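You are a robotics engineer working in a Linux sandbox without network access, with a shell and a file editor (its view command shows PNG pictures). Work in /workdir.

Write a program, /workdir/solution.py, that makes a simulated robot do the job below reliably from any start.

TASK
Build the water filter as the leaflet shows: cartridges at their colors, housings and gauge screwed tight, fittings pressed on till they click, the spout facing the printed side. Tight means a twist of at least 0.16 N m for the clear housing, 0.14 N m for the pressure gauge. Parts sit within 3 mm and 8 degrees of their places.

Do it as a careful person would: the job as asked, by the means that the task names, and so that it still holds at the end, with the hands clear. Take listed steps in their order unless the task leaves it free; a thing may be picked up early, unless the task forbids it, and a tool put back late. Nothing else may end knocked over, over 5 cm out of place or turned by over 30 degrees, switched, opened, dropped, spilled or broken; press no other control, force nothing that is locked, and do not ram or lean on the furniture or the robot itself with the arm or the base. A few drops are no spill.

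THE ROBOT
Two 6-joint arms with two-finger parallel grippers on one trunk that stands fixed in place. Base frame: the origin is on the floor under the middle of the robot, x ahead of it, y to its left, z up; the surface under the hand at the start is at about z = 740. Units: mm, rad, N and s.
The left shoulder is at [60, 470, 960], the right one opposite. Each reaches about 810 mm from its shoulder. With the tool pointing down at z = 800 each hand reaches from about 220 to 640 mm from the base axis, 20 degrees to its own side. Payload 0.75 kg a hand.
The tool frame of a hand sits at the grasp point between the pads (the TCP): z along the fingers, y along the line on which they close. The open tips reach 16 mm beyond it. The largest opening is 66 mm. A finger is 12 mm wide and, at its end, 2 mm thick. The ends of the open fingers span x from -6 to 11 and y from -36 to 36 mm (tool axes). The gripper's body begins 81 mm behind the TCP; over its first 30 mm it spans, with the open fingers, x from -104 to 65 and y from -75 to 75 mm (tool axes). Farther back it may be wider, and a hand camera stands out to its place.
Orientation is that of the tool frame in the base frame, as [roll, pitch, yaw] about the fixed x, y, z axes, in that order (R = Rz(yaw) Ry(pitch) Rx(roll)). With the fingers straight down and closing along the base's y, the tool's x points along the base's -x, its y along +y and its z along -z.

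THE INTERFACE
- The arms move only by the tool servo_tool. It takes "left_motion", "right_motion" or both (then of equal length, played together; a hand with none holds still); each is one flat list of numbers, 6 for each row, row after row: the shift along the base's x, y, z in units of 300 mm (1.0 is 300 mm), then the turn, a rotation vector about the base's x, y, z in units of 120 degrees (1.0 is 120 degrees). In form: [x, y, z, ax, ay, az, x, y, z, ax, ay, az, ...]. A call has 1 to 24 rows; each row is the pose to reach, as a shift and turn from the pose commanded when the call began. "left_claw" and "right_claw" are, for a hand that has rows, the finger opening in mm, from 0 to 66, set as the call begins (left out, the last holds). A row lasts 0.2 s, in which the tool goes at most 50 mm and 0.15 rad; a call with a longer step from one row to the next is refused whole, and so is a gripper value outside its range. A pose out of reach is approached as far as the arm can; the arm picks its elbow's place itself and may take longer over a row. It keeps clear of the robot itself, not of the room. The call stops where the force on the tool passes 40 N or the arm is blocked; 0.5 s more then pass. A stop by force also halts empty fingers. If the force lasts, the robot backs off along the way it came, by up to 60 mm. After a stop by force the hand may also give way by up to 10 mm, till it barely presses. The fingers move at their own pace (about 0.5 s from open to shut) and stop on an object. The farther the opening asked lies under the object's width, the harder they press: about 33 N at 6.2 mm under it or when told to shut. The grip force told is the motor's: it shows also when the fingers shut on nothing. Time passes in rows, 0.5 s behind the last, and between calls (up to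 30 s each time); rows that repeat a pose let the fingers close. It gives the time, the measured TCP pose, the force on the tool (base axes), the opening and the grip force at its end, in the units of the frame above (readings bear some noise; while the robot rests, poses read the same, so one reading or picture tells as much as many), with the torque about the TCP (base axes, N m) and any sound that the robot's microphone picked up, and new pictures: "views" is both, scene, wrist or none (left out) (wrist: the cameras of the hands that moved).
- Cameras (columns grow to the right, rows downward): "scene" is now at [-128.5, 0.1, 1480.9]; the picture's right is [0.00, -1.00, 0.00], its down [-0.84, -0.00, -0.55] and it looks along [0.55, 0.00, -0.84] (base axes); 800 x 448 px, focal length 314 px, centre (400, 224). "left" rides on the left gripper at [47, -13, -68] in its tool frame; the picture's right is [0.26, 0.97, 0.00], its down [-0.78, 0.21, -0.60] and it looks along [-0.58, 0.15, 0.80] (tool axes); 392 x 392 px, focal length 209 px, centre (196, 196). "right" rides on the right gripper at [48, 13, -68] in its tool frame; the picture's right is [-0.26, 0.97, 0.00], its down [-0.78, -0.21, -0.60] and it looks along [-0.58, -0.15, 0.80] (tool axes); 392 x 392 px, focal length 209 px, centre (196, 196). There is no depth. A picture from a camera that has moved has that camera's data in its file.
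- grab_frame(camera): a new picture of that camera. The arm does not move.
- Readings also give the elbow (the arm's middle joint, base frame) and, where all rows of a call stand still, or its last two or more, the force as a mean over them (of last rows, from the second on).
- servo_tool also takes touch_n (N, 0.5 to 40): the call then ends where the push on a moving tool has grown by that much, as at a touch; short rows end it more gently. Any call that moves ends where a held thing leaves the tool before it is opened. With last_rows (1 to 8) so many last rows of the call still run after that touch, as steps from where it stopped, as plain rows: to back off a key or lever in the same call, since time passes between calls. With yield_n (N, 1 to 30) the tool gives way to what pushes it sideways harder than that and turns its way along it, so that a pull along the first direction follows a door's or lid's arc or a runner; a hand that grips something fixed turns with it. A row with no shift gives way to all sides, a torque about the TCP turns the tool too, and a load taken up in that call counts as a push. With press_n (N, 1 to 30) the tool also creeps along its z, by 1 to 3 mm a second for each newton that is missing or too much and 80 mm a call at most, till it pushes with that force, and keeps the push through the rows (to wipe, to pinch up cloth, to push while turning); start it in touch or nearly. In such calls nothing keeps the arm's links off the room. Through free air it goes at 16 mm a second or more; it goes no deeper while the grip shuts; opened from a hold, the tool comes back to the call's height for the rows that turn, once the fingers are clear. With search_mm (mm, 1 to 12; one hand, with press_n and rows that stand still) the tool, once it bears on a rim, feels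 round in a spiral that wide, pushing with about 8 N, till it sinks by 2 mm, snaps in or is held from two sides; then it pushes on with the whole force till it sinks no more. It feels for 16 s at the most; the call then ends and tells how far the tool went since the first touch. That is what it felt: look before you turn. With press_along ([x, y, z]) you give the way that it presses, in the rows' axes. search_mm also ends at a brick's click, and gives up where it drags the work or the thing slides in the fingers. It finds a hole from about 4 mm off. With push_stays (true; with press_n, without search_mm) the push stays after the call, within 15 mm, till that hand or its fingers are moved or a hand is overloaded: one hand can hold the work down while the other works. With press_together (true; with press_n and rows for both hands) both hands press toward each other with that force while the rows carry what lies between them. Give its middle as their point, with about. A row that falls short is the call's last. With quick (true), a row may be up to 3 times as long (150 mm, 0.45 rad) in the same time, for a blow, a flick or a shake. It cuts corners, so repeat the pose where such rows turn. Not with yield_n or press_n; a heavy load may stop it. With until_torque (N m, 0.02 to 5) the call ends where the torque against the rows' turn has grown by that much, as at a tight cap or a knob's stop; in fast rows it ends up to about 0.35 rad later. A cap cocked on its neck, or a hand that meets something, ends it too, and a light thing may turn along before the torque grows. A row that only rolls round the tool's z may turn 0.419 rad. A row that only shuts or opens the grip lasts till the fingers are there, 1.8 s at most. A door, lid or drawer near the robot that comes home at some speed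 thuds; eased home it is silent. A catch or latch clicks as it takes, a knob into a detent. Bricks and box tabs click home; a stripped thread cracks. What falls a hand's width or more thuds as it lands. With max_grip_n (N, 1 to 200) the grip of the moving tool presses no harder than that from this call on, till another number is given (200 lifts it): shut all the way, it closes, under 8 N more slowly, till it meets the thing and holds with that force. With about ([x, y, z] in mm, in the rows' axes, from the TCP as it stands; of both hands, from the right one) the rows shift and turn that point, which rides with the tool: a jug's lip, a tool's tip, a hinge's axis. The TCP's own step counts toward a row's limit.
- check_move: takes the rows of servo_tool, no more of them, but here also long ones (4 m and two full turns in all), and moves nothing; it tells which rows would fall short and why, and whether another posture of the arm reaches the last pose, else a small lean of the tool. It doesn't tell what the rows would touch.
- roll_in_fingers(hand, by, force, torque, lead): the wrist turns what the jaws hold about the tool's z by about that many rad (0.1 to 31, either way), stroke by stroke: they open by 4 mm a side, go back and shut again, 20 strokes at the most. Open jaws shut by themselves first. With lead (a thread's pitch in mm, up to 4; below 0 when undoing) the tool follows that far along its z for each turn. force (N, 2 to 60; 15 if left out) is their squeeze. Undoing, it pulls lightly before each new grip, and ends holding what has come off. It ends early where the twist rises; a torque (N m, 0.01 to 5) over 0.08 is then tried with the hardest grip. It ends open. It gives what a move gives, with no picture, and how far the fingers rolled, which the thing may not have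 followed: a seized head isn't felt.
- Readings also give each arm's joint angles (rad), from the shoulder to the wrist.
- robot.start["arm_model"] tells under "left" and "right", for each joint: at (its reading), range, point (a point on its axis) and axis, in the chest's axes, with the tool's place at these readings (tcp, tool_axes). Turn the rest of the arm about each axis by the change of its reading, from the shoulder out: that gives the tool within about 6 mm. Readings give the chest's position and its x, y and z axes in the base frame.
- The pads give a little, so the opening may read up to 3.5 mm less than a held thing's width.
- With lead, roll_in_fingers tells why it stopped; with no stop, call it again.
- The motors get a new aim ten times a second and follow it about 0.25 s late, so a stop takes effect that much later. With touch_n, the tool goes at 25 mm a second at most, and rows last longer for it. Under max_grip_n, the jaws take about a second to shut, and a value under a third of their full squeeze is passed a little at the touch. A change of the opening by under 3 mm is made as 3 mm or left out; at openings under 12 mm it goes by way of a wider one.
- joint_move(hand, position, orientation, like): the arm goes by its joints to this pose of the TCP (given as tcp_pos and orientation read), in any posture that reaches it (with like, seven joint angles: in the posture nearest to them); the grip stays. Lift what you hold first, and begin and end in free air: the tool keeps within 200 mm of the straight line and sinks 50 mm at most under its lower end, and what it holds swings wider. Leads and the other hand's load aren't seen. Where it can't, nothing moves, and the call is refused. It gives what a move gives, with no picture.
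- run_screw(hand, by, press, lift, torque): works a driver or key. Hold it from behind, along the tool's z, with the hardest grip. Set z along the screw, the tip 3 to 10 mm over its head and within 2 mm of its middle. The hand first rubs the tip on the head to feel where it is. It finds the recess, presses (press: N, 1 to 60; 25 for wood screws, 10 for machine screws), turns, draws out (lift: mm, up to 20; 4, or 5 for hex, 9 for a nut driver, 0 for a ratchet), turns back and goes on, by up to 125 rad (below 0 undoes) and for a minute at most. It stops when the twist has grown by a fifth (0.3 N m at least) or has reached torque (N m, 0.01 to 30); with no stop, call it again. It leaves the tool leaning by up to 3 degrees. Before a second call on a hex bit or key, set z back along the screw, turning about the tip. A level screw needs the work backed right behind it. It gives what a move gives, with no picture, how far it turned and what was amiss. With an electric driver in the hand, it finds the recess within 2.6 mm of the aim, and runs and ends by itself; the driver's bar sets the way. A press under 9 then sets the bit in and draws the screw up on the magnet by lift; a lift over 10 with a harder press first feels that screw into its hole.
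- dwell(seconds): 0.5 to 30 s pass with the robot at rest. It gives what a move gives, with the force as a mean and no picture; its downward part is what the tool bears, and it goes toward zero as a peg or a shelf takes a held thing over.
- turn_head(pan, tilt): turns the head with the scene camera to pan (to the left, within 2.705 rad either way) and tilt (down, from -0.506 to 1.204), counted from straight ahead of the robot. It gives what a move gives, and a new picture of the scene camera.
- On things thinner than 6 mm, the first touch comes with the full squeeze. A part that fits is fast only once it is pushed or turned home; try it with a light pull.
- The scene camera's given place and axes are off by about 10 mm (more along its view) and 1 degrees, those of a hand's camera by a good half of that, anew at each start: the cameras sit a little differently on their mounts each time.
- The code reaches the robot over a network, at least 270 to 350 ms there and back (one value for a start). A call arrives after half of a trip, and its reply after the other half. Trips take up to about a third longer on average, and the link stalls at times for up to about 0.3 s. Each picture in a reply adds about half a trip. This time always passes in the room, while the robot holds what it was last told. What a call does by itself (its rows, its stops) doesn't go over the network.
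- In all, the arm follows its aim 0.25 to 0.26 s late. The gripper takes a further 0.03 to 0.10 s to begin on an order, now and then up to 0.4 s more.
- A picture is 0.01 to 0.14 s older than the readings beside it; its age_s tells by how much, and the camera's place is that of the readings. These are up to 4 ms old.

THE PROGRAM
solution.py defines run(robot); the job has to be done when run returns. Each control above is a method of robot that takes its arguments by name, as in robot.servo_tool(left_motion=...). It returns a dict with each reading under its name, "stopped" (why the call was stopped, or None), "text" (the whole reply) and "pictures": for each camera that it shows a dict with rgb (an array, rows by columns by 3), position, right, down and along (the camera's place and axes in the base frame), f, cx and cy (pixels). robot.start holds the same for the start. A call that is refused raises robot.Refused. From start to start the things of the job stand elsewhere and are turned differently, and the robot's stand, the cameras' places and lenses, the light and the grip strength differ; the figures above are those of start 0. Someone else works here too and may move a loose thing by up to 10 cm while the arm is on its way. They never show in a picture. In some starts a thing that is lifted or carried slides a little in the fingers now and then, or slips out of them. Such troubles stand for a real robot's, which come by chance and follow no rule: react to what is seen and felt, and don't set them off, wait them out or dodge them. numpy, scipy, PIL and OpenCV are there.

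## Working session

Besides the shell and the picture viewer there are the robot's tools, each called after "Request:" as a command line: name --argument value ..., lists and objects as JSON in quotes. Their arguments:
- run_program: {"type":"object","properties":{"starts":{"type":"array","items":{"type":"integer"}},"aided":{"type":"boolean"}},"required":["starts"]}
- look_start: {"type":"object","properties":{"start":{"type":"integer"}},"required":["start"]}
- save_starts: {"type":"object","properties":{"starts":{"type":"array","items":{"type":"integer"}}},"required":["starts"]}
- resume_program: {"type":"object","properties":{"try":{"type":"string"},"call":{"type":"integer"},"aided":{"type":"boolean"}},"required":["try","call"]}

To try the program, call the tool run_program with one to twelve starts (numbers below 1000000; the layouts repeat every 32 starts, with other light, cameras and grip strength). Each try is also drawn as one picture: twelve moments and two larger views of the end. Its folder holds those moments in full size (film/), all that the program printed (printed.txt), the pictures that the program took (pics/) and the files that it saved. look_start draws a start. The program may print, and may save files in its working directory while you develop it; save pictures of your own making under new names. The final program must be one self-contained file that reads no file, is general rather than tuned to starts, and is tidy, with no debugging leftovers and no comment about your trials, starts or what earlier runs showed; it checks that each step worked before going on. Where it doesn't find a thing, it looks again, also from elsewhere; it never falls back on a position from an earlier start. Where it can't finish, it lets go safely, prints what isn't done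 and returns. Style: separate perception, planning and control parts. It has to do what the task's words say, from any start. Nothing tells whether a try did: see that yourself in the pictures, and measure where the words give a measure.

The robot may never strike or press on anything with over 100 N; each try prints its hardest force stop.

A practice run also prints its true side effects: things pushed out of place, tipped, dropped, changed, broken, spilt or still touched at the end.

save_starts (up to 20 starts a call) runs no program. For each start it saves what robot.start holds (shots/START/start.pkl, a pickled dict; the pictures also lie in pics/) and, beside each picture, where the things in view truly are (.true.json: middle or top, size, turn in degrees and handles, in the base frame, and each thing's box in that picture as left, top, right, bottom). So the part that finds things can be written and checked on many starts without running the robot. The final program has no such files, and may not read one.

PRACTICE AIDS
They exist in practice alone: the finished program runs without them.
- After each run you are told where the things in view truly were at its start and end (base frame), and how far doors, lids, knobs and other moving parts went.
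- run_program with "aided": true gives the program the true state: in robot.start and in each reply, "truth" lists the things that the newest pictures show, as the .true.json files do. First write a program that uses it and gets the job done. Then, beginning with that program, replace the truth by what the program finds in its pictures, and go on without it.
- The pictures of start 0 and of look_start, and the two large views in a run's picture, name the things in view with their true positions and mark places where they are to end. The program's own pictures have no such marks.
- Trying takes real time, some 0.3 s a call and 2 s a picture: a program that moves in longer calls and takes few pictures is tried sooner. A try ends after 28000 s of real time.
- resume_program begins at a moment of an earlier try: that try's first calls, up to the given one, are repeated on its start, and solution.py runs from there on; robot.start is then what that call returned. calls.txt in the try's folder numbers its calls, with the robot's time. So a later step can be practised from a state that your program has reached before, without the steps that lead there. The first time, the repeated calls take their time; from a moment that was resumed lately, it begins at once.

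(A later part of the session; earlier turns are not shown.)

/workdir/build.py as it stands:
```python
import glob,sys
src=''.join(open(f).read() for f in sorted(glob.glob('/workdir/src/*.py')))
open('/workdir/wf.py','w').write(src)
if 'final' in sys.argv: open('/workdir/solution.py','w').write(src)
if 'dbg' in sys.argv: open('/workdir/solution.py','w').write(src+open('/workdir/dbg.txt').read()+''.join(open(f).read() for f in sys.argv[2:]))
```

```bash
cd /workdir; cat src/12_parts.py; cat dbg.txt; cat dv.py
```

```text
def ring_solids(outer, inner, bottom, top, material, pieces=12):
    arcs = (np.arange(pieces)[:, None] + np.linspace(0, 1, 4)) * 2 * np.pi / pieces
    return [Solid(np.array([(r * np.cos(a), r * np.sin(a), z) for z in (bottom, top)
                            for r, angles in ((outer, arc), (inner, arc[[0, -1]])) for a in angles]), material)
            for arc in arcs]


HUB_TOP = 28.0


def spout_solids(hub, hub_ends, tube, material):
    arch = [(24.2 * (1 - np.cos(a)), 104.7 + 24.2 * np.sin(a)) for a in np.linspace(0, np.pi, 9)]
    line = [(0, hub_ends[1])] + arch + [(48.4, 94.5)]
    return [drum(hub, *hub_ends, material, 1)] + [rod(tube, a, b, material) for a, b in zip(line, line[1:])]


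def lying(height, middle, pitch=0.0, roll=0.0):
    """A part on its side, its axis along x; the point at `middle` on its axis is `height` over the origin."""
    return pose(z=height) @ rot_y(np.pi / 2 + pitch) @ rot_z(np.pi / 2 + roll) @ pose(z=-middle)


def upturned(height):
    return pose(z=height) @ rot_x(np.pi)


@dataclass(eq=False)
class Kind:
    """A sort of thing. Its frame has z up and its origin under its axis, as it sits in the filter.

    `rests` are its poses on the table, upright first; beyond the `usual` number it is in them only after a tumble.
    `hollow` tells ends apart that have one outline: two radii, and how much darker the first is at least at the open end.
    """
    name: str
    solids: list
    rests: list = field(default_factory=lambda: [np.eye(4)])
    usual: int = 1
    round: bool = True
    least_share: float = 0.55
    gleam: list = None
    hollow: tuple = None
    reversible: bool = False

    def look(self, rest):
        """The solids that show in a picture: of a mirror lying on the table only what reflects the room."""
        return self.gleam if self.gleam and rest else self.solids

    def least_score(self, rest):
        """How well the colours match at the least where the thing really is; a standing mirror looks like the table."""
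        return 0.1 if self.gleam and not rest else 0.27

    @cached_property
    def vertices(self):
        return np.vstack([solid.vertices for solid in self.solids])

    @cached_property
    def skin(self):
        return surface_points(self.solids, 10)

    @cached_property
    def height(self):
        return self.vertices[:, 2].max()

    @cached_property
    def radius(self):
        return length(self.vertices[:, :2]).max()

    @cached_property
    def middle(self):
        return np.array([0, 0, self.height / 2])

    def flipped(self, T):
        """The pose T turned end over end."""
        return T @ upturned(self.height)

    def alike(self, T, count=24):
        """All poses that put this sort of thing into the same space as T does."""
        return T[..., None, :, :] @ rot_z(np.linspace(0, 2 * np.pi, count if self.round else 1, endpoint=False))

    @cached_property
    def turns(self):
        """All turns that make no difference to it."""
        return np.concatenate([self.alike(T) for T in [np.eye(4)] + [self.flipped(np.eye(4))] * self.reversible])

    def yaws(self, rest):
        """The turns on the table that look different."""
        if self.round and abs(rest[2, 2]) > 0.99:
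            return np.zeros(1)
        extent = length(carry(rest, self.vertices)[:, :2]).max()
        return np.linspace(0, 2 * np.pi, 4 * int(2 + extent / 9), endpoint=False)


def cartridge(colour):
    return Kind(colour + ' cartridge', [drum(19.8, 0, 90, colour, 1), drum(7, 90, 90.05, 'mask', sharp=False)],
                [np.eye(4), lying(19.8, 45)], reversible=True)


BASE = Kind('filter base', base_solids(), round=False)
SEAL = Kind('rubber seal', ring_solids(14.9, 6.9, 0, 9, 'black'), [np.eye(4), lying(14.9, 4.5)], reversible=True)
CAP = Kind('blue cap', [drum(23.5, 0, 9, 'blue', 1), drum(11, 9, 17, 'blue')], [np.eye(4), lying(23.5, 4.5), upturned(17)],
           hollow=(18.5, 12.3, 0.12))
CARTRIDGES = [cartridge(colour) for colour in ('white', 'black', 'orange')]
RED_CAP = Kind('red port cap', [drum(10, 0, 19, 'red', 1.5)], [np.eye(4), lying(10, 9.5), upturned(19)], hollow=(2.5, 7, 0.22))
KNOB = Kind('green flow knob', [drum(15.8, 0, 22, 'green', 1.5)], [np.eye(4), lying(15.8, 11), upturned(22)],
            hollow=(2.5, 8, 0.22))
GAUGE = Kind('pressure gauge', [drum(9.7, 0, 18.5, 'brass'), drum(20, 18.5, 32.4, 'black', 1), drum(18, 32.4, 32.5, 'white'),
                                drum(4.8, -0.05, 0, 'black')],
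             [np.eye(4), lying(20, 20), lying(17, 18.5, -32 * DEG), upturned(32.5)])
ELBOW = Kind('inlet elbow', [drum(10.6, 0, 29.7, 'grey', 1), rod(7, (0, 20.7), (23.8, 20.7), 'grey', 1.1),
                             rod(5.5, (23.8, 20.7), (27.7, 20.7), 'blue')],
             [np.eye(4), lying(10.6, 15, roll=-9 * DEG), lying(10.6, 15, roll=189 * DEG), upturned(29.7)], usual=3, round=False)
HOUSING = Kind('clear housing', ring_solids(28.8, 26.4, 0, 17.8, 'white')
               + [drum(28, 17.8, 108, 'clear'), drum(28.8, 108, 130.8, 'white', 1.5)],
               [np.eye(4), lying(28.8, 65.4), upturned(130.8)], usual=2)
SPOUT = Kind('spout', spout_solids(17, (0, HUB_TOP), 4.15, 'mirror'),
             [np.eye(4), lying(13.1, 62, 6.3 * DEG, -3 * DEG), lying(13.1, 62, 6.3 * DEG, 183 * DEG)],
             usual=3, round=False, least_share=0.4, gleam=spout_solids(16, (2, 25), 3.5, 'gleam'))
LEAFLET = Kind('leaflet', [box((0, 3), (-210, 210), zs, material, material != 'mask').moved(rot_y(28 * DEG))
                           for zs, material in (((0, 110), 'white'), ((110, 302), 'mask'))]
               + [box((8, 150), (-210, 210), (0, 3), 'mask', False)], round=False)
TABLE = Kind('table', [box((-360, 360), (-650, 650), (-1, 0), 'wood')], round=False)
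PLATFORM = box((-300, 183), (-700, 700), (765, 833), 'mask', False)
PARTS = [CARTRIDGES[2], CARTRIDGES[0], *[HOUSING] * 3, CARTRIDGES[1], *[CAP] * 3, GAUGE, KNOB, RED_CAP, SPOUT, ELBOW,
         *[SEAL] * 3]


@dataclass(eq=False)
class Thing:
    """One real thing and where it is believed to be.

    `rest` tells how it rests on the table (None if it is caught askew); `mount` is its pose on the base once it sits there.
    """
    kind: Kind
    pose: np.ndarray = None
    rest: int = 0
    doubt: float = 0.0
    mount: np.ndarray = None

    @property
    def spot(self):
        """Its place on the table: the frame that its rest pose is given in."""
        return on_table(*self.pose[:2, 3]) if self.rest is None else self.pose @ inverse(self.kind.rests[self.rest])

    @property
    def pieces(self):
        return [(solid, self.pose) for solid in self.kind.solids]


@dataclass(eq=False)
class Place:
    """Where a part belongs on the base, and how it is fixed there.

    The heights are those of its lower end: where it meets the base, where it is let go, where it lodges by itself.
    """
    kind: Kind
    xy: tuple
    entry: float
    release: float
    lodge: float
    fixing: str = ''
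    yaw: float = 0.0
    part: Thing = None
    fixed: bool = False
    seen: bool = False

    @property
    def done(self):
        return self.seen and (self.fixed or not self.fixing)

    @property
    def seat(self):
        return self.mount(PLATE_TOP if self.fixed else self.lodge)

    def mount(self, z):
        return pose(*self.xy, z) @ rot_z(self.yaw)

    def __str__(self):
        return self.kind.name + (f' of stage {POSTS.index(self.xy) + 1}' if self.xy in POSTS else '')


def leaflet_steps():
    """The places in the order of the leaflet."""
    return ([Place(ELBOW, PORTS[0], PORT_TOP, 27, 27, 'press', np.pi),
             Place(RED_CAP, PORTS[2], PORT_TOP, 27, 27, 'press'),
             Place(KNOB, PORTS[3], PORT_TOP, 27, 27, 'press'),
             Place(GAUGE, PORTS[1], PORT_TOP, 32, 31, 'screw')]
            + [Place(SEAL, post, POST_TOP, 43, BOSS_TOP) for post in POSTS]
            + [Place(kind, post, POST_TOP, 51, 49) for post, kind in zip(POSTS, CARTRIDGES)]
            + [Place(CAP, post, 139, 135, 133.5) for post in POSTS]
            + [Place(HOUSING, post, 143, 37, 35.5, 'screw') for post in POSTS]
            + [Place(SPOUT, PORTS[4], PORT_TOP, 29, 27, 'press', -np.pi / 2)])


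# ---------------- DEBUG TAIL
import pickle as _pk, time as _tm, traceback as _tb, os as _os, builtins as _bi
np.set_printoptions(precision=1, suppress=True, linewidth=200)
_OUT = None
def wrapped(angle): return (angle + np.pi) % (2 * np.pi) - np.pi
def say(*a): _bi.print(*a, file=_OUT, flush=True)
_NAMES = {'blue cap': 'blue centering cap', 'spout': 'chrome spout'}
_S = dict(job=None, n=0, truth=[], pic=0, t0=0)
def _truth(kind, p):
    T = [t for t in _S['truth'] if t['name'] == _NAMES.get(kind.name, kind.name)]
    return min(T, key=lambda t: length(np.array(t['centre']) - p)) if T else None
def _terr(kind, T):
    c = carry(T, (0, 0, kind.height / 2)); t = _truth(kind, c)
    if t is None or length(np.array(t['centre']) - c) > 60: return 'notruth'
    return 'est-true %s tilt %s/%.0f' % (c - t['centre'] - _S.get('off', 0), t.get('tilt'), np.arccos(np.clip(T[2, 2], -1, 1)) / DEG)
def _wrap(cls, name, after=None, before=None):
    f = getattr(cls, name)
    def g(*a, **k):
        if before: before(*a, **k)
        r = f(*a, **k)
        if after: after(r, *a, **k)
        return r
    setattr(cls, name, staticmethod(g) if isinstance(cls.__dict__[name], staticmethod) else g)
def _state():
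    w = _S['job'].world; c = w.calibration
    return dict(cal=(c.state.copy(), c.covariance.copy(), c.mounts), table=w.table.pose, leaflet=w.leaflet.pose, base=w.base.pose,
                parts=[(t.pose, t.rest, t.doubt, None if t.mount is None else t.mount.copy()) for t in w.parts], wood=dict(w.wood), tumbled=w.tumbled)
def _call(r, link, control, **k):
    _S['n'] += 1
    if r.get('truth'): _S['truth'] = r['truth']
    if r.get('heard'): say('      heard', r['heard'])
    if r.get('stopped'): say('      STOP', r['stopped'][:90])
    if 'out of reach' in r['text']: say('      REACH', [l for l in r['text'].split('\n') if 'out of reach' in l])
    if r.get('pictures') and _S['job']:
        _S['pic'] += 1; _pk.dump((r, _state()), open('p%03d.pkl' % _S['pic'], 'wb'))
_wrap(Link, 'call', _call)
def _sent(r, a, *x, **k):
    with open('c.txt', 'a') as f: _bi.print(_S['n'], a.hand[0], *(a.command / DEG).round(3), *(a.q / DEG).round(3), *a.read('ft_force'), *a.read('wrist_torque'), a.width, file=f)
_wrap(Arm, 'send', _sent)
def _at(): return '[%d p%d %.0fs]' % (_S['n'], _S['pic'], _tm.time() - _S['t0'])
def _fs(f): return 'FAIL' if f is None else 'share %.2f n%d' % (f.share, f.points)
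_wrap(World, 'refine', lambda r, w, v, t, rad: say('    refine p%d' % _S['pic'], t.kind.name, 'r%.0f' % rad, 'ok' if r else 'FAIL', _fs(_S.get('fit')), t.spot[:2, 3], 'rest', t.rest, _terr(t.kind, t.pose)))
_wrap(World, 'measure', lambda r, w, v, t, c: say('    measure p%d' % _S['pic'], t.kind.name, 'ok' if r else 'FAIL', _fs(_S['fit']), '%s %s' % (between(_S['mp'], _S['fit'].pose) / np.repeat((1, DEG), 3), _terr(t.kind, _S['fit'].pose))), lambda w, v, t, c: _S.update(mp=t.pose))
_wrap(World, 'sits', lambda r, w, v, p: say('    sits', r, _at()))
_wrap(World, 'askew', lambda r, w, v, t, *a: say('    askew p%d' % _S['pic'], t.kind.name, _fs(r), '' if r.pose is None else '%s %s' % (carry(r.pose, t.kind.middle), _terr(t.kind, r.pose))))
_wrap(World, 'identify', lambda r, w, v, t, *a: say('    identify', t.kind.name, r, t.rest, _at()))
_wrap(Job, 'take_stock', lambda r, j: j.world.missing() and say('  STOCK missing', [t.kind.name for t in j.world.missing()], _at()))
_wrap(World, 'measure_held', lambda r, w, v, t, c: say('    held p%d' % _S['pic'], t.kind.name, _fs(r), '' if r is None else '%s %s' % (between(t.pose, r.pose) / np.repeat((1, DEG), 3), _terr(t.kind, r.pose))))
def _ob(w, *a, **k): _S['b'] = w.calibration.base
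def _oa(r, w, v, *a, **k):
    t = _truth(BASE, w.base.pose[:3, 3]); b = w.base.pose
    if r and t and length(v.camera[:3, 3] - b[:3, 3]) < 500: _S['off'] = np.r_[b[:2, 3] - t['centre'][:2], 0]
    if not _S.get('quiet'): say('    base p%d' % _S['pic'], _fs(_S.get('fit')) if r else 'FAIL ' + _fs(_S.get('fit')), 'moved', between(_S['b'], b)[[0, 1, 5]] / (1, 1, DEG), '' if t is None else 'est-true %s %.1f' % (b[:2, 3] - t['centre'][:2], wrapped(heading(b) - t['yaw'] * DEG) / DEG))
_wrap(World, 'observe_base', _oa, _ob)
_fo = fit_outline
def fit_outline(*a, **k): _S['fit'] = _fo(*a, **k); return _S['fit']
_wrap(World, 'calibrate', lambda r, *a: (_S.update(quiet=0), say('  calibrated', r, _at())), lambda *a: _S.update(quiet=1))
def _db(w, *a): _S['miss'] = w.missing()
_wrap(World, 'discover', lambda r, w, *a: _S['miss'] and say('    discover p%d' % _S['pic'], [(t.kind.name, None if t.pose is None else t.spot[:2, 3].round().tolist()) for t in _S['miss']] if len(_S['miss']) < 9 else [t.kind.name for t in w.missing()]), _db)
def _mv(j, t, m):
    T = t.pose @ m.turn @ m.grasp.tool
    say('  pick', t.kind.name, m.hand, 'cost %.1f' % m.cost, 'grasp', grasps_of(t.kind).index(m.grasp), 'w', m.grasp.width, 'lean %.0f>%.0f' % (lean(T) / DEG, lean(m.target @ m.grasp.tool) / DEG), 'to', m.target[:2, 3], 'rest', m.rest, _at())
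_wrap(Job, 'pick', None, _mv)
_wrap(Job, 'close_on', lambda r, j, a, T, g: say('    gripped w %.1f err' % a.width, a.error(T, PAD) / np.repeat((1, DEG), 3), 'q', (a.q / DEG).round(), _at()))
def _snap(j, p):
    say('STEP', p, 'part' if p.part else '', 'seen' * int(p.seen), 'fixed' * int(p.fixed), _at())
    _pk.dump((_state(), [(None if q.part is None else j.world.parts.index(q.part), q.fixed, q.seen) for q in j.places], {h: (a.command, a.bias, a.drag) for h, a in j.arms.items()}), open('s%d.pkl' % _S['n'], 'wb'))
_wrap(Job, 'advance', None, _snap)
_wrap(Job, 'drag', lambda r, j, way, h, g: say('    dragged', between(way[-1], j.world.base.pose) / np.repeat((1, DEG), 3), _at()), lambda j, way, h, g: say('  drag', h, way[0][:2, 3], way[-1][:2, 3], 'turn %.0f' % (wrapped(heading(way[-1]) - heading(way[0])) / DEG), 'lean %.0f' % (lean(g.tool) / DEG), _at()))
_wrap(Arm, 'enter', lambda r, a, T, p, *d: say('    enter left %.1f' % r, a.error(T, p) / np.repeat((1, DEG), 3), 'F %.1f' % a.bearing(), 'q', (a.q / DEG).round(), _at()))
_wrap(Arm, 'glide', lambda r, a, T, p, *x: say('    glide left %.1f' % r, a.error(T, p) / np.repeat((1, DEG), 3), 'F %.1f' % a.bearing(), _at()))
_wrap(Job, 'press', lambda r, j, a, *x: say('    press', j.link.clicked, 'dz %.1f F %.1f' % (a.tool[2, 3] - _S['z'], a.bearing()), 'ft', a.read('ft_force'), _at()), lambda j, a, *x: _S.update(z=a.tool[2, 3]))
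_wrap(Job, 'tighten', lambda r, a: say('    tighten', r, 'tw %.2f' % a.twisting(), 'M', a.read('wrist_torque')[2], 'turn %.1f' % ((a.q[5] - _S['z']) / DEG), 'total %.2f' % (_S.pop('roll', 0) / 2 / np.pi), _at()), lambda a: _S.update(z=a.q[5]))
_wrap(Arm, 'roll', lambda r, a, ang, *x, **k: k and _S.update(roll=_S.get('roll', 0) + a.q[5] - _S['q6']), lambda a, *x, **k: _S.update(q6=a.q[5]))
def print(*a):
    say('!!', *a, _at()); _bi.print(*a)
    if isinstance(a[-1], Exception) and not isinstance(a[-1], Mishap): say(_tb.format_exc()); _bi.print('EXCEPTION')
def run(robot):
    global _OUT
    _OUT = open('t.txt', 'w'); _S['t0'] = _tm.time()
    try:
        job = _S['job'] = MAKE(robot)
        SETUP(job)
        job.run()
    except Exception:
        say(_tb.format_exc()); _bi.print('CRASH')
def SETUP(job): pass

def MAKE(robot): return Job(robot)
def _resumed(robot, file):
    d = _pk.load(open('/workdir/runs/' + file, 'rb'))
    st = d[1] if '/p' in file else d[0]
    W = World.__new__(World); c = W.calibration = Calibration.__new__(Calibration); c.state, c.covariance, c.mounts = st['cal']
    W.table = Thing(TABLE, st['table']); W.leaflet = Thing(LEAFLET, st['leaflet']); W.base = Thing(BASE, st['base']); W.refuted = []; W.wood = st['wood']; W.tumbled = st.get('tumbled', False)
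    W.parts = [Thing(k, *p) for k, p in zip(PARTS, st['parts'])]
    init = World.__init__; World.__init__ = lambda self, start: self.__dict__.update(W.__dict__)
    job = Job(robot); World.__init__ = init
    if '/s' in file:
        for p, (i, *f) in zip(job.places, d[1]): p.part, p.fixed, p.seen = None if i is None else job.world.parts[i], bool(f[0] and p.fixing), f[-1]
        for h, a in job.arms.items(): a.bias, a.drag = d[2][h][1:]
        job.survey = lambda: True
    return job
import os,pickle,glob,time,sys
os.system('python3 /workdir/build.py')
from wf import *
np.set_printoptions(precision=2,suppress=True,linewidth=170)
def data(s): return pickle.load(open(glob.glob(f'/workdir/runs/02[34]_start{s}/log.pkl')[0],'rb'))
def campose(p): return frame(np.array([p['right'],p['down'],p['along']]).T,p['position'])
def tr(L,name): return [t for t in L[2]['o']['truth'] if t['name']==name]
def draw(view,items,z=2,rot=False,txt=''):
    "items: (solids,T,others)"
    im=cv2.resize(view.image[:,:,::-1].clip(0,255).astype(np.uint8),None,fx=z,fy=z,interpolation=cv2.INTER_CUBIC)
    for solids,T,oth in items:
        P,px,n,st=view.outline(solids,T,oth)
        if not len(P): continue
        d,c=view.edge_offsets(px,n,st,2.5)
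        for p,g in zip(px,(abs(d)<1)&(c>.2)): cv2.circle(im,tuple(int(round(v)) for v in (p+.5)*z-.5),1 if z>1.4 else 0,(0,255,0) if g else (0,0,255),-1)
    if rot: im=im[::-1,::-1].copy()
    cv2.putText(im,txt,(4,14),0,.45,(0,255,255)); return im
def sheet(ims,cols,out='/workdir/v/a.png'):
    ims=list(ims)
    while len(ims)%cols: ims.append(np.zeros_like(ims[0]))
    cv2.imwrite(out,np.vstack([np.hstack(ims[i:i+cols]) for i in range(0,len(ims),cols)]))
def getcal(s):
    cal=Calibration.__new__(Calibration); cal.state,cal.covariance,cal.mounts=pickle.load(open('/workdir/cals.pkl','rb'))[s]; return cal
def sview(cal,L):
    p=L[2]['o']['pictures']['scene']; v=View(p,cal.scene_camera(p))
    v.wood=np.median(v.colours[v.mask([(box((350,700),(-450,450),(739,740),'wood'),np.eye(4))])],0); return v
def restore(st):
    W=World.__new__(World); c=W.calibration=Calibration.__new__(Calibration); c.state,c.covariance,c.mounts=st['cal']
    W.table=Thing(TABLE,st['table']); W.leaflet=Thing(LEAFLET,st['leaflet']); W.base=Thing(BASE,st['base']); W.refuted=[]; W.wood=st['wood']; W.tumbled=st.get('tumbled',False)
    W.parts=[Thing(k,*p) for k,p in zip(PARTS,st['parts'])]; return W
def rundir(r): return glob.glob('/workdir/runs/%s'%(r if '_' in str(r) else '%03d_*'%int(r)))[0]
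def pic(r,n):
    o,st=pickle.load(open(rundir(r)+'/p%03d.pkl'%n,'rb')); W=restore(st); return W,W.view(o,list(o['pictures'])[0]),o
def snap(r,n):
    st,pl,a=pickle.load(open(rundir(r)+'/s%d.pkl'%n,'rb')); W=restore(st); P=leaflet_steps()
    for p,(i,*f) in zip(P,pl): p.part,p.fixed,p.seen=None if i is None else W.parts[i],bool(f[0] and p.fixing),f[-1]
    return W,P
def park(h): return PARKED[h]

def wrapped(angle): return (angle + np.pi) % (2 * np.pi) - np.pi
def crop(v,items,centre,half=40,z=5,txt=''):
    im=draw(v,items,z); p=((v.pixel(np.asarray(centre,float))+.5)*z).astype(int); h=half*z
    im=cv2.copyMakeBorder(im,h,h,h,h,0); p=p.clip(0,np.array(im.shape[1::-1])-2*h)
    c=im[p[1]:p[1]+2*h,p[0]:p[0]+2*h].copy()
    if v.size[0]<500: c=c[::-1,::-1].copy()
    cv2.putText(c,txt,(2,12),0,.42,(0,255,255)); return c
def truths(o,kind): return [t for t in o['truth'] if t['name']=={'blue cap':'blue centering cap','spout':'chrome spout'}.get(kind.name,kind.name)]
```

```bash
cd /workdir; sed -n 255,292p src/24_world.py; cat src/20_view.py
```

```text
    def identify(self, views, thing, point, seeds=()):
        """Finds a tumbled part near a point: resting on the table if that explains all views, or else askew."""
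        kind, resting = thing.kind, 0.0
        if thing.pose is not None and thing.rest is not None and self.refine(views[0], thing, UNCONFIRMED):
            resting = self.fit(views, thing, kind.look(thing.rest), thing.pose, spread(0.7, 0.7)).share
        if resting < kind.least_share + 0.25:
            fit = self.askew(views, thing, point, seeds)
            if fit.points >= 30 and fit.share > max(resting, kind.least_share) + 0.1:
                if resting == 0 or length(carry(fit.pose, kind.middle) - carry(thing.pose, kind.middle)) > 9:
                    wrong = sum(self.right_end(view, thing, fit.pose) for view in views) < 0
                    if wrong:
                        fit = self.fit(views, thing, kind.solids, kind.flipped(fit.pose), spread((2, 2, 6), (4, 4, 0.01)), tries=6)
                    thing.pose, thing.rest, thing.doubt = fit.pose, None, 3.0
                return True
        return resting >= kind.least_share - 0.1

    def measure(self, view, thing, covariance):
        """Measures a part on the base by its outline; False if it is not about where expected."""
        fit = self.fit([view], thing, thing.kind.solids, thing.pose, covariance, tries=4)
        if fit.share < thing.kind.least_share or fit.points < 12:
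            return False
        thing.pose = fit.pose
        if thing.mount is not None:
            thing.mount = inverse(self.base.pose) @ fit.pose
        return True

    def sits(self, view, place):
        """Whether the view shows the part on its seat."""
        thing = place.part
        thing.pose, thing.mount = self.base.pose @ place.seat, place.seat
        if not self.measure(view, thing, spread((0.6, 0.6, 2), (2, 2, 0.01 if thing.kind.round else 5))):
            return False
        error, play = between(place.seat, thing.mount), place.fixing and not place.fixed
        low, high = (PLATE_TOP - place.lodge - 4, 5) if play else (-2.5, 2.5)
        return length(error[:2]) < 2.5 and low < error[2] < high and length(error[3:]) < 7 * DEG

    def caught(self, views, place):


# ====================================================================================== perception

# Each material's colour next to that of the table: mean and deviation of (log brightness, red - blue, green excess).
MATERIALS = {
    'wood': ((-0.05, 0.0, 0.0), (0.25, 0.07, 0.025)),
    'white': ((0.70, -0.44, 0.01), (0.22, 0.08, 0.03)),
    'grey': ((0.20, -0.52, 0.0), (0.28, 0.08, 0.03)),
    'black': ((-0.72, -0.34, 0.0), (0.30, 0.12, 0.04)),
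    'blue': ((-0.05, -1.35, -0.04), (0.25, 0.25, 0.06)),
    'red': ((-0.35, 0.55, -0.40), (0.35, 0.18, 0.09)),
    'green': ((-0.25, -0.73, 0.48), (0.33, 0.17, 0.11)),
    'orange': ((0.10, 0.78, 0.06), (0.35, 0.16, 0.06)),
    'brass': ((-0.15, 0.50, 0.22), (0.40, 0.25, 0.08)),
    'gleam': ((0.30, -0.32, 0.02), (0.35, 0.12, 0.03)),
    'mirror': ((0.25, -0.30, 0.02), (0.40, 0.13, 0.03)),
    'clear': ((0.20, -0.36, 0.01), (0.20, 0.09, 0.03)),
}
GLARING = ('white', 'gleam', 'mirror')
COLOUR_AXES = np.array([[1 / 3, 1, -0.5], [1 / 3, 0, 1], [1 / 3, -1, -0.5]], np.float32)
EDGE_WEIGHTS = np.array([0.7, 0.8, 0.9], np.float32)
NEAR_PLANE = 10.0


def colour_of(rgb):
    return np.log(np.asarray(rgb, np.float32) + 12) @ COLOUR_AXES


@dataclass
class Fit:
    """A pose found from an outline, its covariance (own axes), and how much of the outline was really there."""
    pose: np.ndarray
    covariance: np.ndarray
    share: float
    points: int


class View:
    """One picture. `locate` gives its camera's pose; `screens` are (solid, pose) pairs of the robot that may show."""

    def __init__(self, picture, locate, screens):
        self.image = cv2.GaussianBlur(np.asarray(picture['rgb'], np.float32), (0, 0), 0.6)
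        self.size = np.array(self.image.shape[1::-1])
        self.focal, self.centre = picture['f'], np.array([picture['cx'], picture['cy']]) - 0.5
        self.locate, self.camera = locate, locate()
        self._screens = [(solid, self.local(T)) for solid, T in screens]
        self.wood = None
        self.cover, self.known = np.ones(self.image.shape[:2], np.float32), {}
        self._likeness = {}

    @property
    def screens(self):
        return [(solid, self.camera @ T) for solid, T in self._screens]

    def local(self, T):
        return inverse(self.camera) @ T

    def project(self, local_points):
        return local_points[..., :2] / np.maximum(local_points[..., 2:], 1e-6) * self.focal + self.centre

    def pixel(self, points):
        return self.project(carry(inverse(self.camera), points))

    def rays(self, pixels):
        return np.concatenate([(pixels - self.centre) / self.focal, np.ones(pixels.shape[:-1] + (1,))], -1)

    def on_plane(self, pixels, z):
        rays = self.rays(np.asarray(pixels, float)) @ self.camera[:3, :3].T
        return self.camera[:3, 3] + rays * ((z - self.camera[2, 3]) / np.minimum(rays[..., 2:], -1e-3))

    def contains(self, pixels, border=0):
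        return ((pixels >= border) & (pixels <= self.size - 1 - border)).all(-1)

    def contour(self, solid, local_pose):
        """The corners of a solid's silhouette in order: in the camera's frame and in pixels."""
        points = carry(local_pose, solid.vertices)
        front = points[:, 2] >= NEAR_PLANE
        if not front.any():
            return None
        if not front.all():
            a, b = points[front][:, None], points[~front][None]
            cuts = a + (b - a) * (a[..., 2:] - NEAR_PLANE) / (a[..., 2:] - b[..., 2:])
            points = np.vstack([points[front], cuts.reshape(-1, 3)])
        pixels = self.project(points)
        order = cv2.convexHull(pixels.astype(np.float32), returnPoints=False)[:, 0]
        return points[order], pixels[order]

    # ---- regions: which pixels look like a material, and where a shape matches them

    def paint(self, canvas, solid, local_pose, value, shrink=1, corner=(0, 0)):
        contour = self.contour(solid, local_pose)
        if contour is not None:
            pixels = (contour[1] + 0.5) / shrink - 0.5 - corner
            cv2.fillConvexPoly(canvas, (pixels.clip(-3e4, 3e4) * 16).round().astype(np.int32), value, shift=4)

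    def mask(self, pieces, margin=0):
        canvas = np.zeros(self.cover.shape, np.uint8)
        for solid, T in pieces:
            self.paint(canvas, solid, self.local(T), 1)
        return cv2.dilate(canvas, np.ones((2 * margin + 1,) * 2, np.uint8)) > 0

    def ignore(self, mask):
        self.restore(self.cover * ~mask, self.known)

    def discount(self, pieces):
        """Where these pieces show, their own materials are no news."""
        self.restore(self.cover, {material: self.mask([piece for piece in pieces if piece[0].material == material], 2)
                                  for material in MATERIALS})

    def restore(self, cover, known=None):
        self.cover, self.known = cover, known or {}
        self._likeness = {key: value for key, value in self._likeness.items() if key[1] is None}

    @cached_property
    def colours(self):
        return colour_of(self.image)

    def density(self, material):
        mean, deviation = np.array(MATERIALS[material], np.float32)
        off = (self.colours - self.wood - mean) / deviation
        if material in GLARING:
            off[..., 0] = np.minimum(off[..., 0], 0.5)
        return (1 + (off ** 2).sum(-1) / 12) ** -7.5

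    def likeness(self, material, shrink=None):
        """How surely each pixel shows the material; when shrunk, ignored pixels count as nothing."""
        key = material, shrink
        if key not in self._likeness:
            if key == ('any', None):
                self._likeness[key] = np.ones_like(self.cover)
            elif shrink is None:
                own = self.density(material)
                self._likeness[key] = own / (own + (material != 'wood') * self.density('wood') + 0.02)
            else:
                news = np.where(self.known.get(material, False), 0, self.likeness(material) * self.cover)
                self._likeness[key] = cv2.resize(news, None, fx=1 / shrink, fy=1 / shrink, interpolation=cv2.INTER_AREA)
        return self._likeness[key]

    def match(self, solids, T, reach):
        """Slides the shape by up to `reach` pixels; gives the best score (1 is perfect) and the pixel shift."""
        local = self.local(T)
        corners = carry(local, np.vstack([solid.vertices for solid in solids]))
        pixels = self.project(corners).clip(-60, self.size + 60)
        extent = np.ptp(pixels, axis=0)
        if corners[:, 2].min() < NEAR_PLANE or extent.min() < 1:
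            return -1.0, np.zeros(2)
        shrink = 2 ** int(np.clip(np.log2(np.sqrt(extent.prod()) / 28), 0, 3))
        corner = np.floor(pixels.min(0) / shrink).astype(int) - 4
        width, height = (extent / shrink).astype(int) + 10
        materials = sorted({solid.material for solid in solids})
        labels = np.zeros((2 * height, 2 * width), np.uint8)
        centres = carry(T, np.array([solid.vertices.mean(0) for solid in solids]))
        for k in np.lexsort((-length(centres - self.camera[:3, 3]), np.round(centres[:, 2] / 3))):
            self.paint(labels, solids[k], local, materials.index(solids[k].material) + 1, shrink / 2, 2 * corner)
        steps = int(reach / shrink) + 1
        window = (int(width + 2 * steps), int(height + 2 * steps))
        shift = np.array([[1, 0, steps - corner[0]], [0, 1, steps - corner[1]]], float)

        def correlate(image, template):
            small = cv2.resize(4 * template.astype(np.float32), (width, height), interpolation=cv2.INTER_AREA)
            return cv2.matchTemplate(cv2.warpAffine(image, shift, window, flags=cv2.INTER_NEAREST), small, cv2.TM_CCORR)

        scores, whole = 0.0, np.zeros(labels.shape)
        for k, material in enumerate(materials, 1):
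            inside = (labels == k).astype(np.uint8)
            if material != 'mask' and inside.any():
                around = cv2.dilate(inside, np.ones((11, 11), np.uint8)) * (labels == 0)
                weight = np.sqrt(inside.sum())
                scores += correlate(self.likeness(material, shrink),
                                    inside / weight - around * weight / max(around.sum(), 5 * weight))
                whole += inside / weight
        if not whole.any():
            return -1.0, np.zeros(2)
        scores /= 0.2 * whole.sum() + 0.8 * np.maximum(correlate(self.likeness('any', shrink), whole), 0.4 * whole.sum())
        _, best, _, place = cv2.minMaxLoc(scores)
        return best, (np.array(place) - steps) * shrink

    def slide(self, kind, rest, spot, reach):
        """Best match of a thing resting near `spot`: its score and its spot."""
        score, shift = self.match(kind.look(rest), spot @ kind.rests[rest], reach)
        middle = carry(spot @ kind.rests[rest], kind.middle)
        return score, pose(*(self.on_plane(self.pixel(middle) + shift, middle[2]) - middle)) @ spot

    def search(self, kind, centre, radius, yaws=None, tumbled=False, allowed=lambda point: True):
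        """The best places for a thing on the table within `radius` of `centre`: (score, rest, spot)."""
        gap = 0.17 * length(self.camera[:3, 3] - (*centre, TABLE_Z))
        steps = np.arange(-round(radius / gap), round(radius / gap) + 1) * gap
        points = np.array([(centre[0] + dx, centre[1] + dy, TABLE_Z) for dx, dy in product(steps, steps)
                           if np.hypot(dx, dy) <= radius + gap / 2])
        evidence = cv2.dilate(sum(cv2.blur(self.likeness(material, 1), (3, 3)) for material in
                                  {solid.material for solid in kind.solids} - {'mask'}), np.ones((65, 65), np.uint8))
        found = []
        for point, pixel in zip(points, self.pixel(points)):
            if self.contains(pixel, -25) and evidence[tuple(pixel.clip(0, self.size - 1).astype(int)[::-1])] > 0.4:
                reach = self.focal * min(radius, 0.6 * gap) / length(self.camera[:3, 3] - point)
                for rest in range(len(kind.rests) if tumbled else kind.usual):
                    for yaw in kind.yaws(kind.rests[rest]) if yaws is None else yaws:
                        found.append((*self.slide(kind, rest, on_table(*point[:2], yaw), reach), rest))
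        found.sort(key=lambda item: -item[0])
        best = []
        for _, spot, rest in found:
            crowd = sum(length(spot[:2, 3] - other[:2, 3]) < 20 for _, _, other in best)
            if crowd < 4 and len(best) < 24 and length(spot[:2, 3] - centre) < radius + 15 and allowed(spot[:3, 3]):
                score, spot = self.slide(kind, rest, spot, 3)
                best.append((score, rest, spot))
        return sorted(best, key=lambda item: -item[0])

    # ---- edges: the exact pose of a shape from its outline

    def first_hits(self, pieces, pixels):
        """For each pixel the index of the nearest of the pieces (solid, local pose), or -1."""
        rays = self.rays(pixels)
        depth, index = np.full(len(rays), np.inf), np.full(len(rays), -1)
        for k, (solid, T) in enumerate(pieces):
            points = carry(T, solid.vertices)
            flat = points[:, :2] / np.maximum(points[:, 2:], 1e-3)
            near = np.flatnonzero(((rays[:, :2] >= flat.min(0)) & (rays[:, :2] <= flat.max(0))).all(1))
            if len(near):
                normals = solid.planes[:, :3] @ T[:3, :3].T
                slope = rays[near] @ normals.T + 1e-12
                crossing = (normals @ T[:3, 3] - solid.planes[:, 3]) / slope
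                entry = np.where(slope < 0, crossing, 0).max(1)
                hit = (entry < np.where(slope > 0, crossing, np.inf).min(1)) & (entry < depth[near])
                depth[near[hit]], index[near[hit]] = entry[hit], k
        return index

    @staticmethod
    def is_opaque(solid, local_pose):
        """A clear tube mirrors when it is seen at a grazing angle."""
        if solid.material != 'clear':
            return True
        sight, axis = carry(local_pose, solid.vertices.mean(0)), local_pose[:3, :3] @ solid.axis
        return abs(sight @ axis) > 0.8 * length(sight)

    def outline(self, solids, T, others):
        """Visible outline points: in the thing's frame, in pixels, their normals and the colour step across them.

        At the edge of a mirror the step is not known beforehand (NaN).
        """
        local = self.local(T)
        pieces = [(solid, local) for solid in solids if self.is_opaque(solid, local)]
        samples = [(np.zeros(0, int), np.zeros((0, 3)), np.zeros((0, 2)), np.zeros((0, 2)))]
        for k, (solid, _) in enumerate(pieces):
            contour = self.contour(solid, local) if solid.sharp else None
            if contour is None:
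                continue
            corners, pixels = contour
            sides = np.roll(pixels, -1, 0) - pixels
            lengths = length(sides) + 1e-9
            ends = np.cumsum(lengths)
            along = np.arange(1.2, ends[-1], 2.5)
            i = np.searchsorted(ends, along)
            share = (1 - (ends[i] - along) / lengths[i])[:, None]
            a, b = corners[i], np.roll(corners, -1, 0)[i]
            points = ((1 - share) * a / a[:, 2:] + share * b / b[:, 2:]) / ((1 - share) / a[:, 2:] + share / b[:, 2:])
            sample = (np.full(len(i), k), points, pixels[i] + share * sides[i], sides[i, ::-1] * (1, -1) / lengths[i, None])
            samples.append([column[self.contains(sample[2], 4)] for column in sample])
        owner, points, pixels, normals = map(np.concatenate, zip(*samples))
        pieces += [(solid, self.local(place)) for solid, place in others if self.is_opaque(solid, self.local(place))]
        hits = self.first_hits(pieces, np.vstack([pixels + normals * step for step in (-2, -0.7, 0.7, 3)])).reshape(4, -1)
        names = np.array([solid.material for solid, _ in pieces] + ['white' if solids[0].material == 'wood' else 'wood'])
        names = np.where(names == 'clear', 'mirror', names)
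        colours = np.array([MATERIALS.get(name, MATERIALS['wood'])[0] for name in names]) * EDGE_WEIGHTS
        step = colours[hits[2]] - colours[hits[1]]
        mirror = (names[hits[1]] == 'mirror') & (names[hits[2]] != 'mirror')
        good = ((hits[1] == owner) & ((length(step) > 0.15) | mirror) & (names[hits[::2]] == names[hits[1::2]]).all(0)
                & (names[hits] != 'mask').all(0))
        step[mirror] = np.nan
        return carry(inverse(local), points[good]), pixels[good], normals[good], step[good]

    def edge_offsets(self, pixels, normals, steps, reach):
        """How far along each normal the expected colour step really lies, and how clear it is."""
        offsets = np.arange(-reach - 2, reach + 2.01, 0.5)
        grid = pixels[:, None] + normals[:, None] * offsets[:, None]
        grids = [(grid + side * (normals[:, ::-1] * (-1, 1))[:, None]).astype(np.float32) for side in (-1, 0, 1)]
        rgb = sum(cv2.remap(self.image, g[..., 0], g[..., 1], cv2.INTER_LINEAR, borderMode=cv2.BORDER_REPLICATE)
                  for g in grids) / 3
        colours = colour_of(rgb) * EDGE_WEIGHTS
        change, offsets = colours[:, 4:] - colours[:, :-4], offsets[2:-2]
        size = np.nan_to_num(length(steps), nan=0.45)[:, None]
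        wanted = np.where(np.isnan(steps[:, :1]), length(change), np.einsum('nsc,nc->ns', change, steps / size))
        clarity = (wanted - 0.5 * np.sqrt(np.maximum((change ** 2).sum(2) - wanted ** 2, 0))) / size
        peak = (wanted[:, 1:-1] >= wanted[:, 2:]) & (wanted[:, 1:-1] > wanted[:, :-2])
        merit = peak * clarity[:, 1:-1].clip(0, 0.5) * np.exp(-0.8 * (offsets[1:-1] / reach) ** 2)
        rows, best = np.arange(len(pixels)), merit.argmax(1) + 1
        around = rgb[rows[:, None], best[:, None] + np.arange(-1, 6)]
        rise = np.diff(np.einsum('nsc,nc->ns', around, around[:, -1] - around[:, 0])).clip(0) ** 2 + 1e-6
        return (offsets[best] + rise @ np.arange(-1.25, 1.3, 0.5) / rise.sum(1),
                ((clarity[rows, best] * (merit[rows, best - 1] > 0) - 0.06) / 0.2).clip(0, 1))

    def evidence(self, solids, T, others, reach):
        """For each outline point: how it shifts across the outline with the pose, where the edge is, and how clear."""
        points, pixels, normals, steps = self.outline(solids, T, others)
        if len(points) < 6:
            return np.zeros((0, 6)), np.zeros(0), np.zeros(0)
        local = self.local(T)
        seen = carry(local, points)
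        pull = (self.focal / seen[:, 2:] * np.c_[normals, -(normals * seen[:, :2]).sum(1) / seen[:, 2]]) @ local[:3, :3]
        return np.c_[pull, np.cross(points, pull)], *self.edge_offsets(pixels, normals, steps, reach)

    def fit(self, solids, expected, covariance, others=(), **options):
        return fit_outline([(self, others)], solids, expected, covariance, **options)


def fit_outline(sights, solids, expected, covariance, start=None, reaches=(8, 5, 3, 2.5), tries=1, enough=0.88):
    """Fits the outline of solids, given their expected pose and its covariance in their own axes.

    `sights` are views, each with the other pieces that may show in it. While too little of the outline is met, the fit
    starts anew from a jittered pose.
    """
    best, dice = None, np.random.default_rng(0)
    start = expected if start is None else start
    jitter = np.linalg.inv(np.linalg.inv(covariance) + np.linalg.inv(spread(6, 4)))
    for attempt in range(tries):
        offset = dice.multivariate_normal(np.zeros(6), jitter) * (attempt > 0)
        fit = converge(sights, solids, expected, covariance, start @ twist(offset), reaches)
        if best is None or fit.share > best.share:
            best = fit
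        if best.share >= enough:
            break
    return best


def converge(sights, solids, expected, covariance, T, reaches):
    prior = np.linalg.inv(covariance)
    for reach in reaches:
        J, offsets, clarity = map(np.concatenate, zip(*(view.evidence(solids, T, others, reach) for view, others in sights)))
        if not len(J):
            return Fit(expected, covariance, 0.0, 0)
        error, move = between(expected, T), np.zeros(6)
        for scale in np.geomspace(reach, max(reach / 5, 0.6), 6):
            weights = clarity / (1 + ((offsets - J @ move) / scale) ** 2) ** 2 / max(scale, 1) ** 2
            information = J.T @ (J * weights[:, None]) + prior
            move = np.linalg.solve(information, J.T @ (weights * offsets) - prior @ error)
        T = T @ twist(move)
    good = (np.abs(offsets - J @ move) < 1) & (clarity > 0.2)
    return Fit(T, np.linalg.inv(information), good.mean(), int(good.sum()))


def match_in_space(views, solids, T, middle, reach):
    """Slides a shape by up to `reach` mm in each view; gives its score and its pose where the lines of sight meet."""
    centre, across, scores = carry(T, middle), [], []
    origins = np.array([view.camera[:3, 3] for view in views])
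    for view, origin in zip(views, origins):
        score, shift = view.match(solids, T, view.focal * reach / length(centre - origin))
        ray = view.camera[:3, :3] @ view.rays(view.pixel(centre) + shift)
        across.append(np.eye(3) - np.outer(ray, ray) / (ray @ ray))
        scores.append(score)
    across = np.array(across)
    step = np.linalg.solve(across.sum(0) + 0.002 * np.eye(3), np.einsum('vij,vj->i', across, origins - centre))
    miss = length(np.einsum('vij,vj->vi', across, origins - centre - step)).mean()
    return np.mean(scores) - miss / 40, pose(*step) @ T
```

```bash
cd /workdir; cat src/22_calibration.py; cat runs/038_start50/t.txt | cut -c1-210 | tail -70
```

```text
def tool_reading(reading, hand):
    return frame(Rotation.from_euler('xyz', reading[hand + '_orientation']).as_matrix(), reading[hand + '_tcp_pos'])


def joint_reading(reading, hand):
    """Joint angles, taken from the tool pose because that is given more finely than they are."""
    given = np.delete(reading[hand + '_joint angles'], 2) * JOINT_SIGN[hand]
    fine = solve_arm(inverse(SHOULDER[hand]) @ tool_reading(reading, hand))
    return fine if np.abs(fine - given).max() < 0.02 else given


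def camera_reading(picture):
    return frame(np.array([picture['right'], picture['down'], picture['along']]).T, picture['position'])


class Calibration:
    """Kalman filter over the errors of arms and cameras, and over the pose of the filter base that reveals them.

    Per arm: offsets of six joints, of the camera on its mount and of the shoulder.
    """
    ARM = np.r_[np.array([0.7, 0.5, 0.5, 2.5, 2.5, 2.5]) * DEG, 4, 4, 7, np.full(3, 0.7 * DEG),
                7, 5, 1.5, 0.3 * DEG, 0.3 * DEG, 1e-5]
    PRIOR = np.r_[ARM, ARM, 8, 8, 20, np.full(3, 0.9 * DEG), 60, 60, 0.2]
    FIRST = {'left': 0, 'right': 18}
    SCENE, BASE = slice(36, 42), slice(42, 45)

    def __init__(self, start):
        self.mounts = {hand: inverse(tool_reading(start, hand)) @ camera_reading(start['pictures'][hand]) for hand in HANDS}
        self.state = np.zeros(len(self.PRIOR))
        self.forget()

    def forget(self):
        self.covariance = np.diag(self.PRIOR ** 2)

    def loosen_base(self, shift, turn, spot=None):
        """The base may have moved by about that much (mm, degrees), maybe to a known spot."""
        if spot is not None:
            self.state[self.BASE] = *spot[:2, 3], heading(spot)
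        self.covariance[self.BASE, self.BASE] += np.diag([shift, shift, turn * DEG]) ** 2

    def _six(self, hand, group):
        return self.state[self.FIRST[hand] + 6 * group:][:6]

    def shoulder(self, hand):
        return SHOULDER[hand] @ twist(self._six(hand, 2))

    def tool(self, hand, q):
        """Where the tool truly is when the joints read q."""
        return self.shoulder(hand) @ forward(q + self._six(hand, 0))

    def joints(self, hand, T):
        """What the joints read when the tool truly is at T."""
        return solve_arm(inverse(self.shoulder(hand)) @ T) - self._six(hand, 0)

    def mount(self, hand):
        return self.mounts[hand] @ twist(self._six(hand, 1))

    def camera(self, hand, q):
        return self.tool(hand, q) @ self.mount(hand)

    def scene_camera(self, picture):
        return camera_reading(picture) @ twist(self.state[self.SCENE])

    @property
    def base(self):
        return on_table(*self.state[self.BASE])

    def sensitivity(self, predict):
        """How the pose that `predict` gives changes with each number of the state."""
        state, first, columns = self.state, predict(), []
        for step in np.diag(self.PRIOR * 1e-3):
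            self.state = state + step
            columns.append(between(first, predict()) / step.sum())
        self.state = state
        return np.array(columns).T

    def observe(self, view, solids, predict, noise, least_share, **options):
        """Fits solids whose pose before the camera `predict` gives, and learns from the fit if it is a good one."""
        A = self.sensitivity(predict)
        expected, doubt = view.camera @ predict(), A @ self.covariance @ A.T + noise
        fit = view.fit(solids, expected, doubt, **options)
        surprise = between(expected, fit.pose)
        if fit.share < least_share or fit.points < 40 or surprise @ np.linalg.solve(doubt, surprise) > 60:
            return None
        gain = self.covariance @ A.T @ np.linalg.inv(doubt)
        self.state = self.state + gain @ surprise
        self.covariance = self.covariance - gain @ (doubt - fit.covariance) @ gain.T
        view.camera = view.locate()
        return fit
    discover p1 ['blue cap', 'rubber seal']
  calibrated {'left': 6, 'right': 6} [36 p13 181s]
    discover p13 ['blue cap', 'inlet elbow', 'rubber seal']
    refine p13 orange cartridge r25 ok share 0.98 n57 [461.  210.2] rest 0 est-true [ 0.3 -0.4  0. ] tilt 0/0
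    refine p13 green flow knob r25 ok share 1.00 n42 [ 390.4 -236.9] rest 0 est-true [-1.2 -1.5  0. ] tilt 0/0
    refine p13 rubber seal r25 ok share 0.95 n36 [263.2 259. ] rest 0 est-true [1.6 0.4 0.5] tilt 0/0
    base p14 share 0.99 n179 moved [ 0.2 -0.1  0. ] est-true [ 4.4 -2.5] 0.0
    discover p14 [('blue cap', None), ('inlet elbow', None), ('rubber seal', None)]
    refine p15 white cartridge r25 ok share 1.00 n53 [343.8 282.4] rest 0 est-true [1.1 0.8 0. ] tilt 0/0
    refine p15 blue cap r25 ok share 1.00 n49 [325.5 409.4] rest 0 est-true [1.9 1.8 0.5] tilt 0/0
    refine p15 blue cap r25 ok share 1.00 n43 [432.4 332.4] rest 0 est-true [2.8 0.8 0.5] tilt 0/0
    refine p16 clear housing r25 ok share 0.90 n95 [ 536.6 -267.7] rest 1 est-true [-2.  -1.3  0.8] tilt 90/90
    refine p17 clear housing r25 ok share 0.95 n129 [ 462.3 -320.2] rest 0 est-true [-2.3 -1.8  0.4] tilt 0/0
    refine p17 pressure gauge r25 ok share 0.88 n29 [ 318.6 -251.1] rest 0 est-true [-2.  -0.7  0.2] tilt 0/0
    refine p18 clear housing r25 ok share 0.85 n105 [ 568.4 -437.9] rest 1 notruth
    refine p19 black cartridge r25 ok share 1.00 n54 [638.8 286. ] rest 0 est-true [ 2.1 -1.6  0. ] tilt 0/0
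    refine p20 red port cap r25 ok share 1.00 n20 [ 243.8 -325.2] rest 0 est-true [-2.8  0.2  0.5] tilt 0/0
    refine p21 spout r25 ok share 0.79 n100 [ 389.7 -463.8] rest 1 notruth
    refine p22 rubber seal r25 ok share 0.85 n33 [245.5 339.2] rest 0 est-true [1.8 0.6 0.5] tilt 0/0
    refine p22 rubber seal r2 ok share 0.72 n23 [263.3 259. ] rest 0 est-true [1.7 0.4 0.5] tilt 0/0
    discover p23 [('blue cap', None), ('inlet elbow', None), ('rubber seal', None)]
    discover p24 [('blue cap', None), ('inlet elbow', [755.0, 126.0]), ('rubber seal', None)]
    refine p25 inlet elbow r25 ok share 0.48 n13 [759.8 125.4] rest 1 notruth
    discover p26 [('blue cap', [219.0, -27.0]), ('rubber seal', None)]
    refine p27 blue cap r25 ok share 1.00 n49 [218.7 -27.8] rest 0 est-true [ 0.1 -0.4  0.5] tilt 0/0
    discover p28 [('rubber seal', [211.0, 202.0])]
    refine p29 rubber seal r25 ok share 0.88 n36 [210.9 199.9] rest 0 est-true [ 0.3 -0.7  0.5] tilt 0/0
  drag right [407.4   1.5] [343.1 -17.2] turn 40 lean 10 [86 p29 371s]
    base p30 share 0.99 n432 moved [ 0.5 -0.3 -0. ] est-true [ 3.8 -2.8] 0.0
    glide left -0.6 [ 0.7  0.4  0.6  0.4 -0.1  0. ] F -0.8 [97 p30 389s]
    gripped w 47.6 err [ 0.5  0.5  0.7  0.4 -0.1 -0.1] q [51. 53. 59.  1. 58. -9.] [98 p30 390s]
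    dragged [-0.9 -1.8  0.   0.   0.   0.6] [121 p30 428s]
    base p31 share 0.99 n191 moved [ -7.    0.7 -11.6] est-true [ 5.  -2.5] 0.0
  drag left [341.   -9.5] [341.   70.5] turn 0 lean 10 [125 p31 442s]
    base p32 share 0.94 n426 moved [-0.8  0.4  0.1] est-true [ 5.4 -1.7] 0.1
    glide left -0.3 [ 0.2  0.6  0.3  0.1  0.  -0.1] F -1.4 [135 p32 455s]
    gripped w 47.3 err [-0.3  0.9  1.  -0.  -0.  -0.1] q [-57.  50.  64.   1.  59.  10.] [136 p32 457s]
    dragged [-1.8 -0.1  0.   0.   0.  -0.2] [159 p32 500s]
    base p33 share 0.99 n192 moved [3.1 0.3 3.5] est-true [ 5.  -2.8] -0.7
STEP inlet elbow    [163 p33 512s]
    base p34 share 0.99 n191 moved [0.  0.1 0. ] est-true [ 5.1 -2.9] -0.7
!! Mishap: no hand can take the inlet elbow [164 p34 521s]
STEP inlet elbow    [164 p34 521s]
    base p35 share 0.99 n191 moved [0. 0. 0.] est-true [ 5.1 -2.9] -0.7
!! Mishap: no hand can take the inlet elbow [165 p35 529s]
STEP inlet elbow    [165 p35 529s]
    base p36 share 0.99 n191 moved [0. 0. 0.] est-true [ 5.2 -2.9] -0.7
!! Mishap: no hand can take the inlet elbow [166 p36 540s]
STEP inlet elbow    [166 p36 540s]
    base p37 share 0.99 n191 moved [0. 0. 0.] est-true [ 5.2 -2.9] -0.7
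!! Mishap: no hand can take the inlet elbow [167 p37 548s]
STEP inlet elbow    [167 p37 548s]
    base p38 share 0.99 n191 moved [ 0.  0. -0.] est-true [ 5.2 -2.9] -0.7
!! Mishap: no hand can take the inlet elbow [168 p38 555s]
STEP inlet elbow    [168 p38 555s]
    base p39 share 0.99 n192 moved [-0.  0.  0.] est-true [ 5.2 -2.9] -0.7
!! Mishap: no hand can take the inlet elbow [169 p39 563s]
STEP inlet elbow    [169 p39 563s]
    base p40 share 0.99 n192 moved [ 0.  0. -0.] est-true [ 5.2 -2.9] -0.7
!! Mishap: no hand can take the inlet elbow [170 p40 570s]
STEP inlet elbow    [170 p40 570s]
    base p41 share 0.99 n192 moved [-0. -0.  0.] est-true [ 5.2 -2.9] -0.7
!! Mishap: no hand can take the inlet elbow [171 p41 579s]
STEP inlet elbow    [171 p41 579s]
    base p42 share 0.99 n192 moved [ 0.  0. -0.] est-true [ 5.2 -2.9] -0.7
!! Mishap: no hand can take the inlet elbow [172 p42 586s]
STEP inlet elbow    [172 p42 586s]
    base p43 share 0.99 n192 moved [-0.  0.  0.] est-true [ 5.2 -2.9] -0.7
!! Mishap: no hand can take the inlet elbow [173 p43 593s]
!! Not done, or not surely: inlet elbow, red port cap, green flow knob, pressure gauge, rubber seal of stage 1, rubber seal of stage 2, rubber seal of stage 3, white cartridge of stage 1, black cartridge of sta
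```

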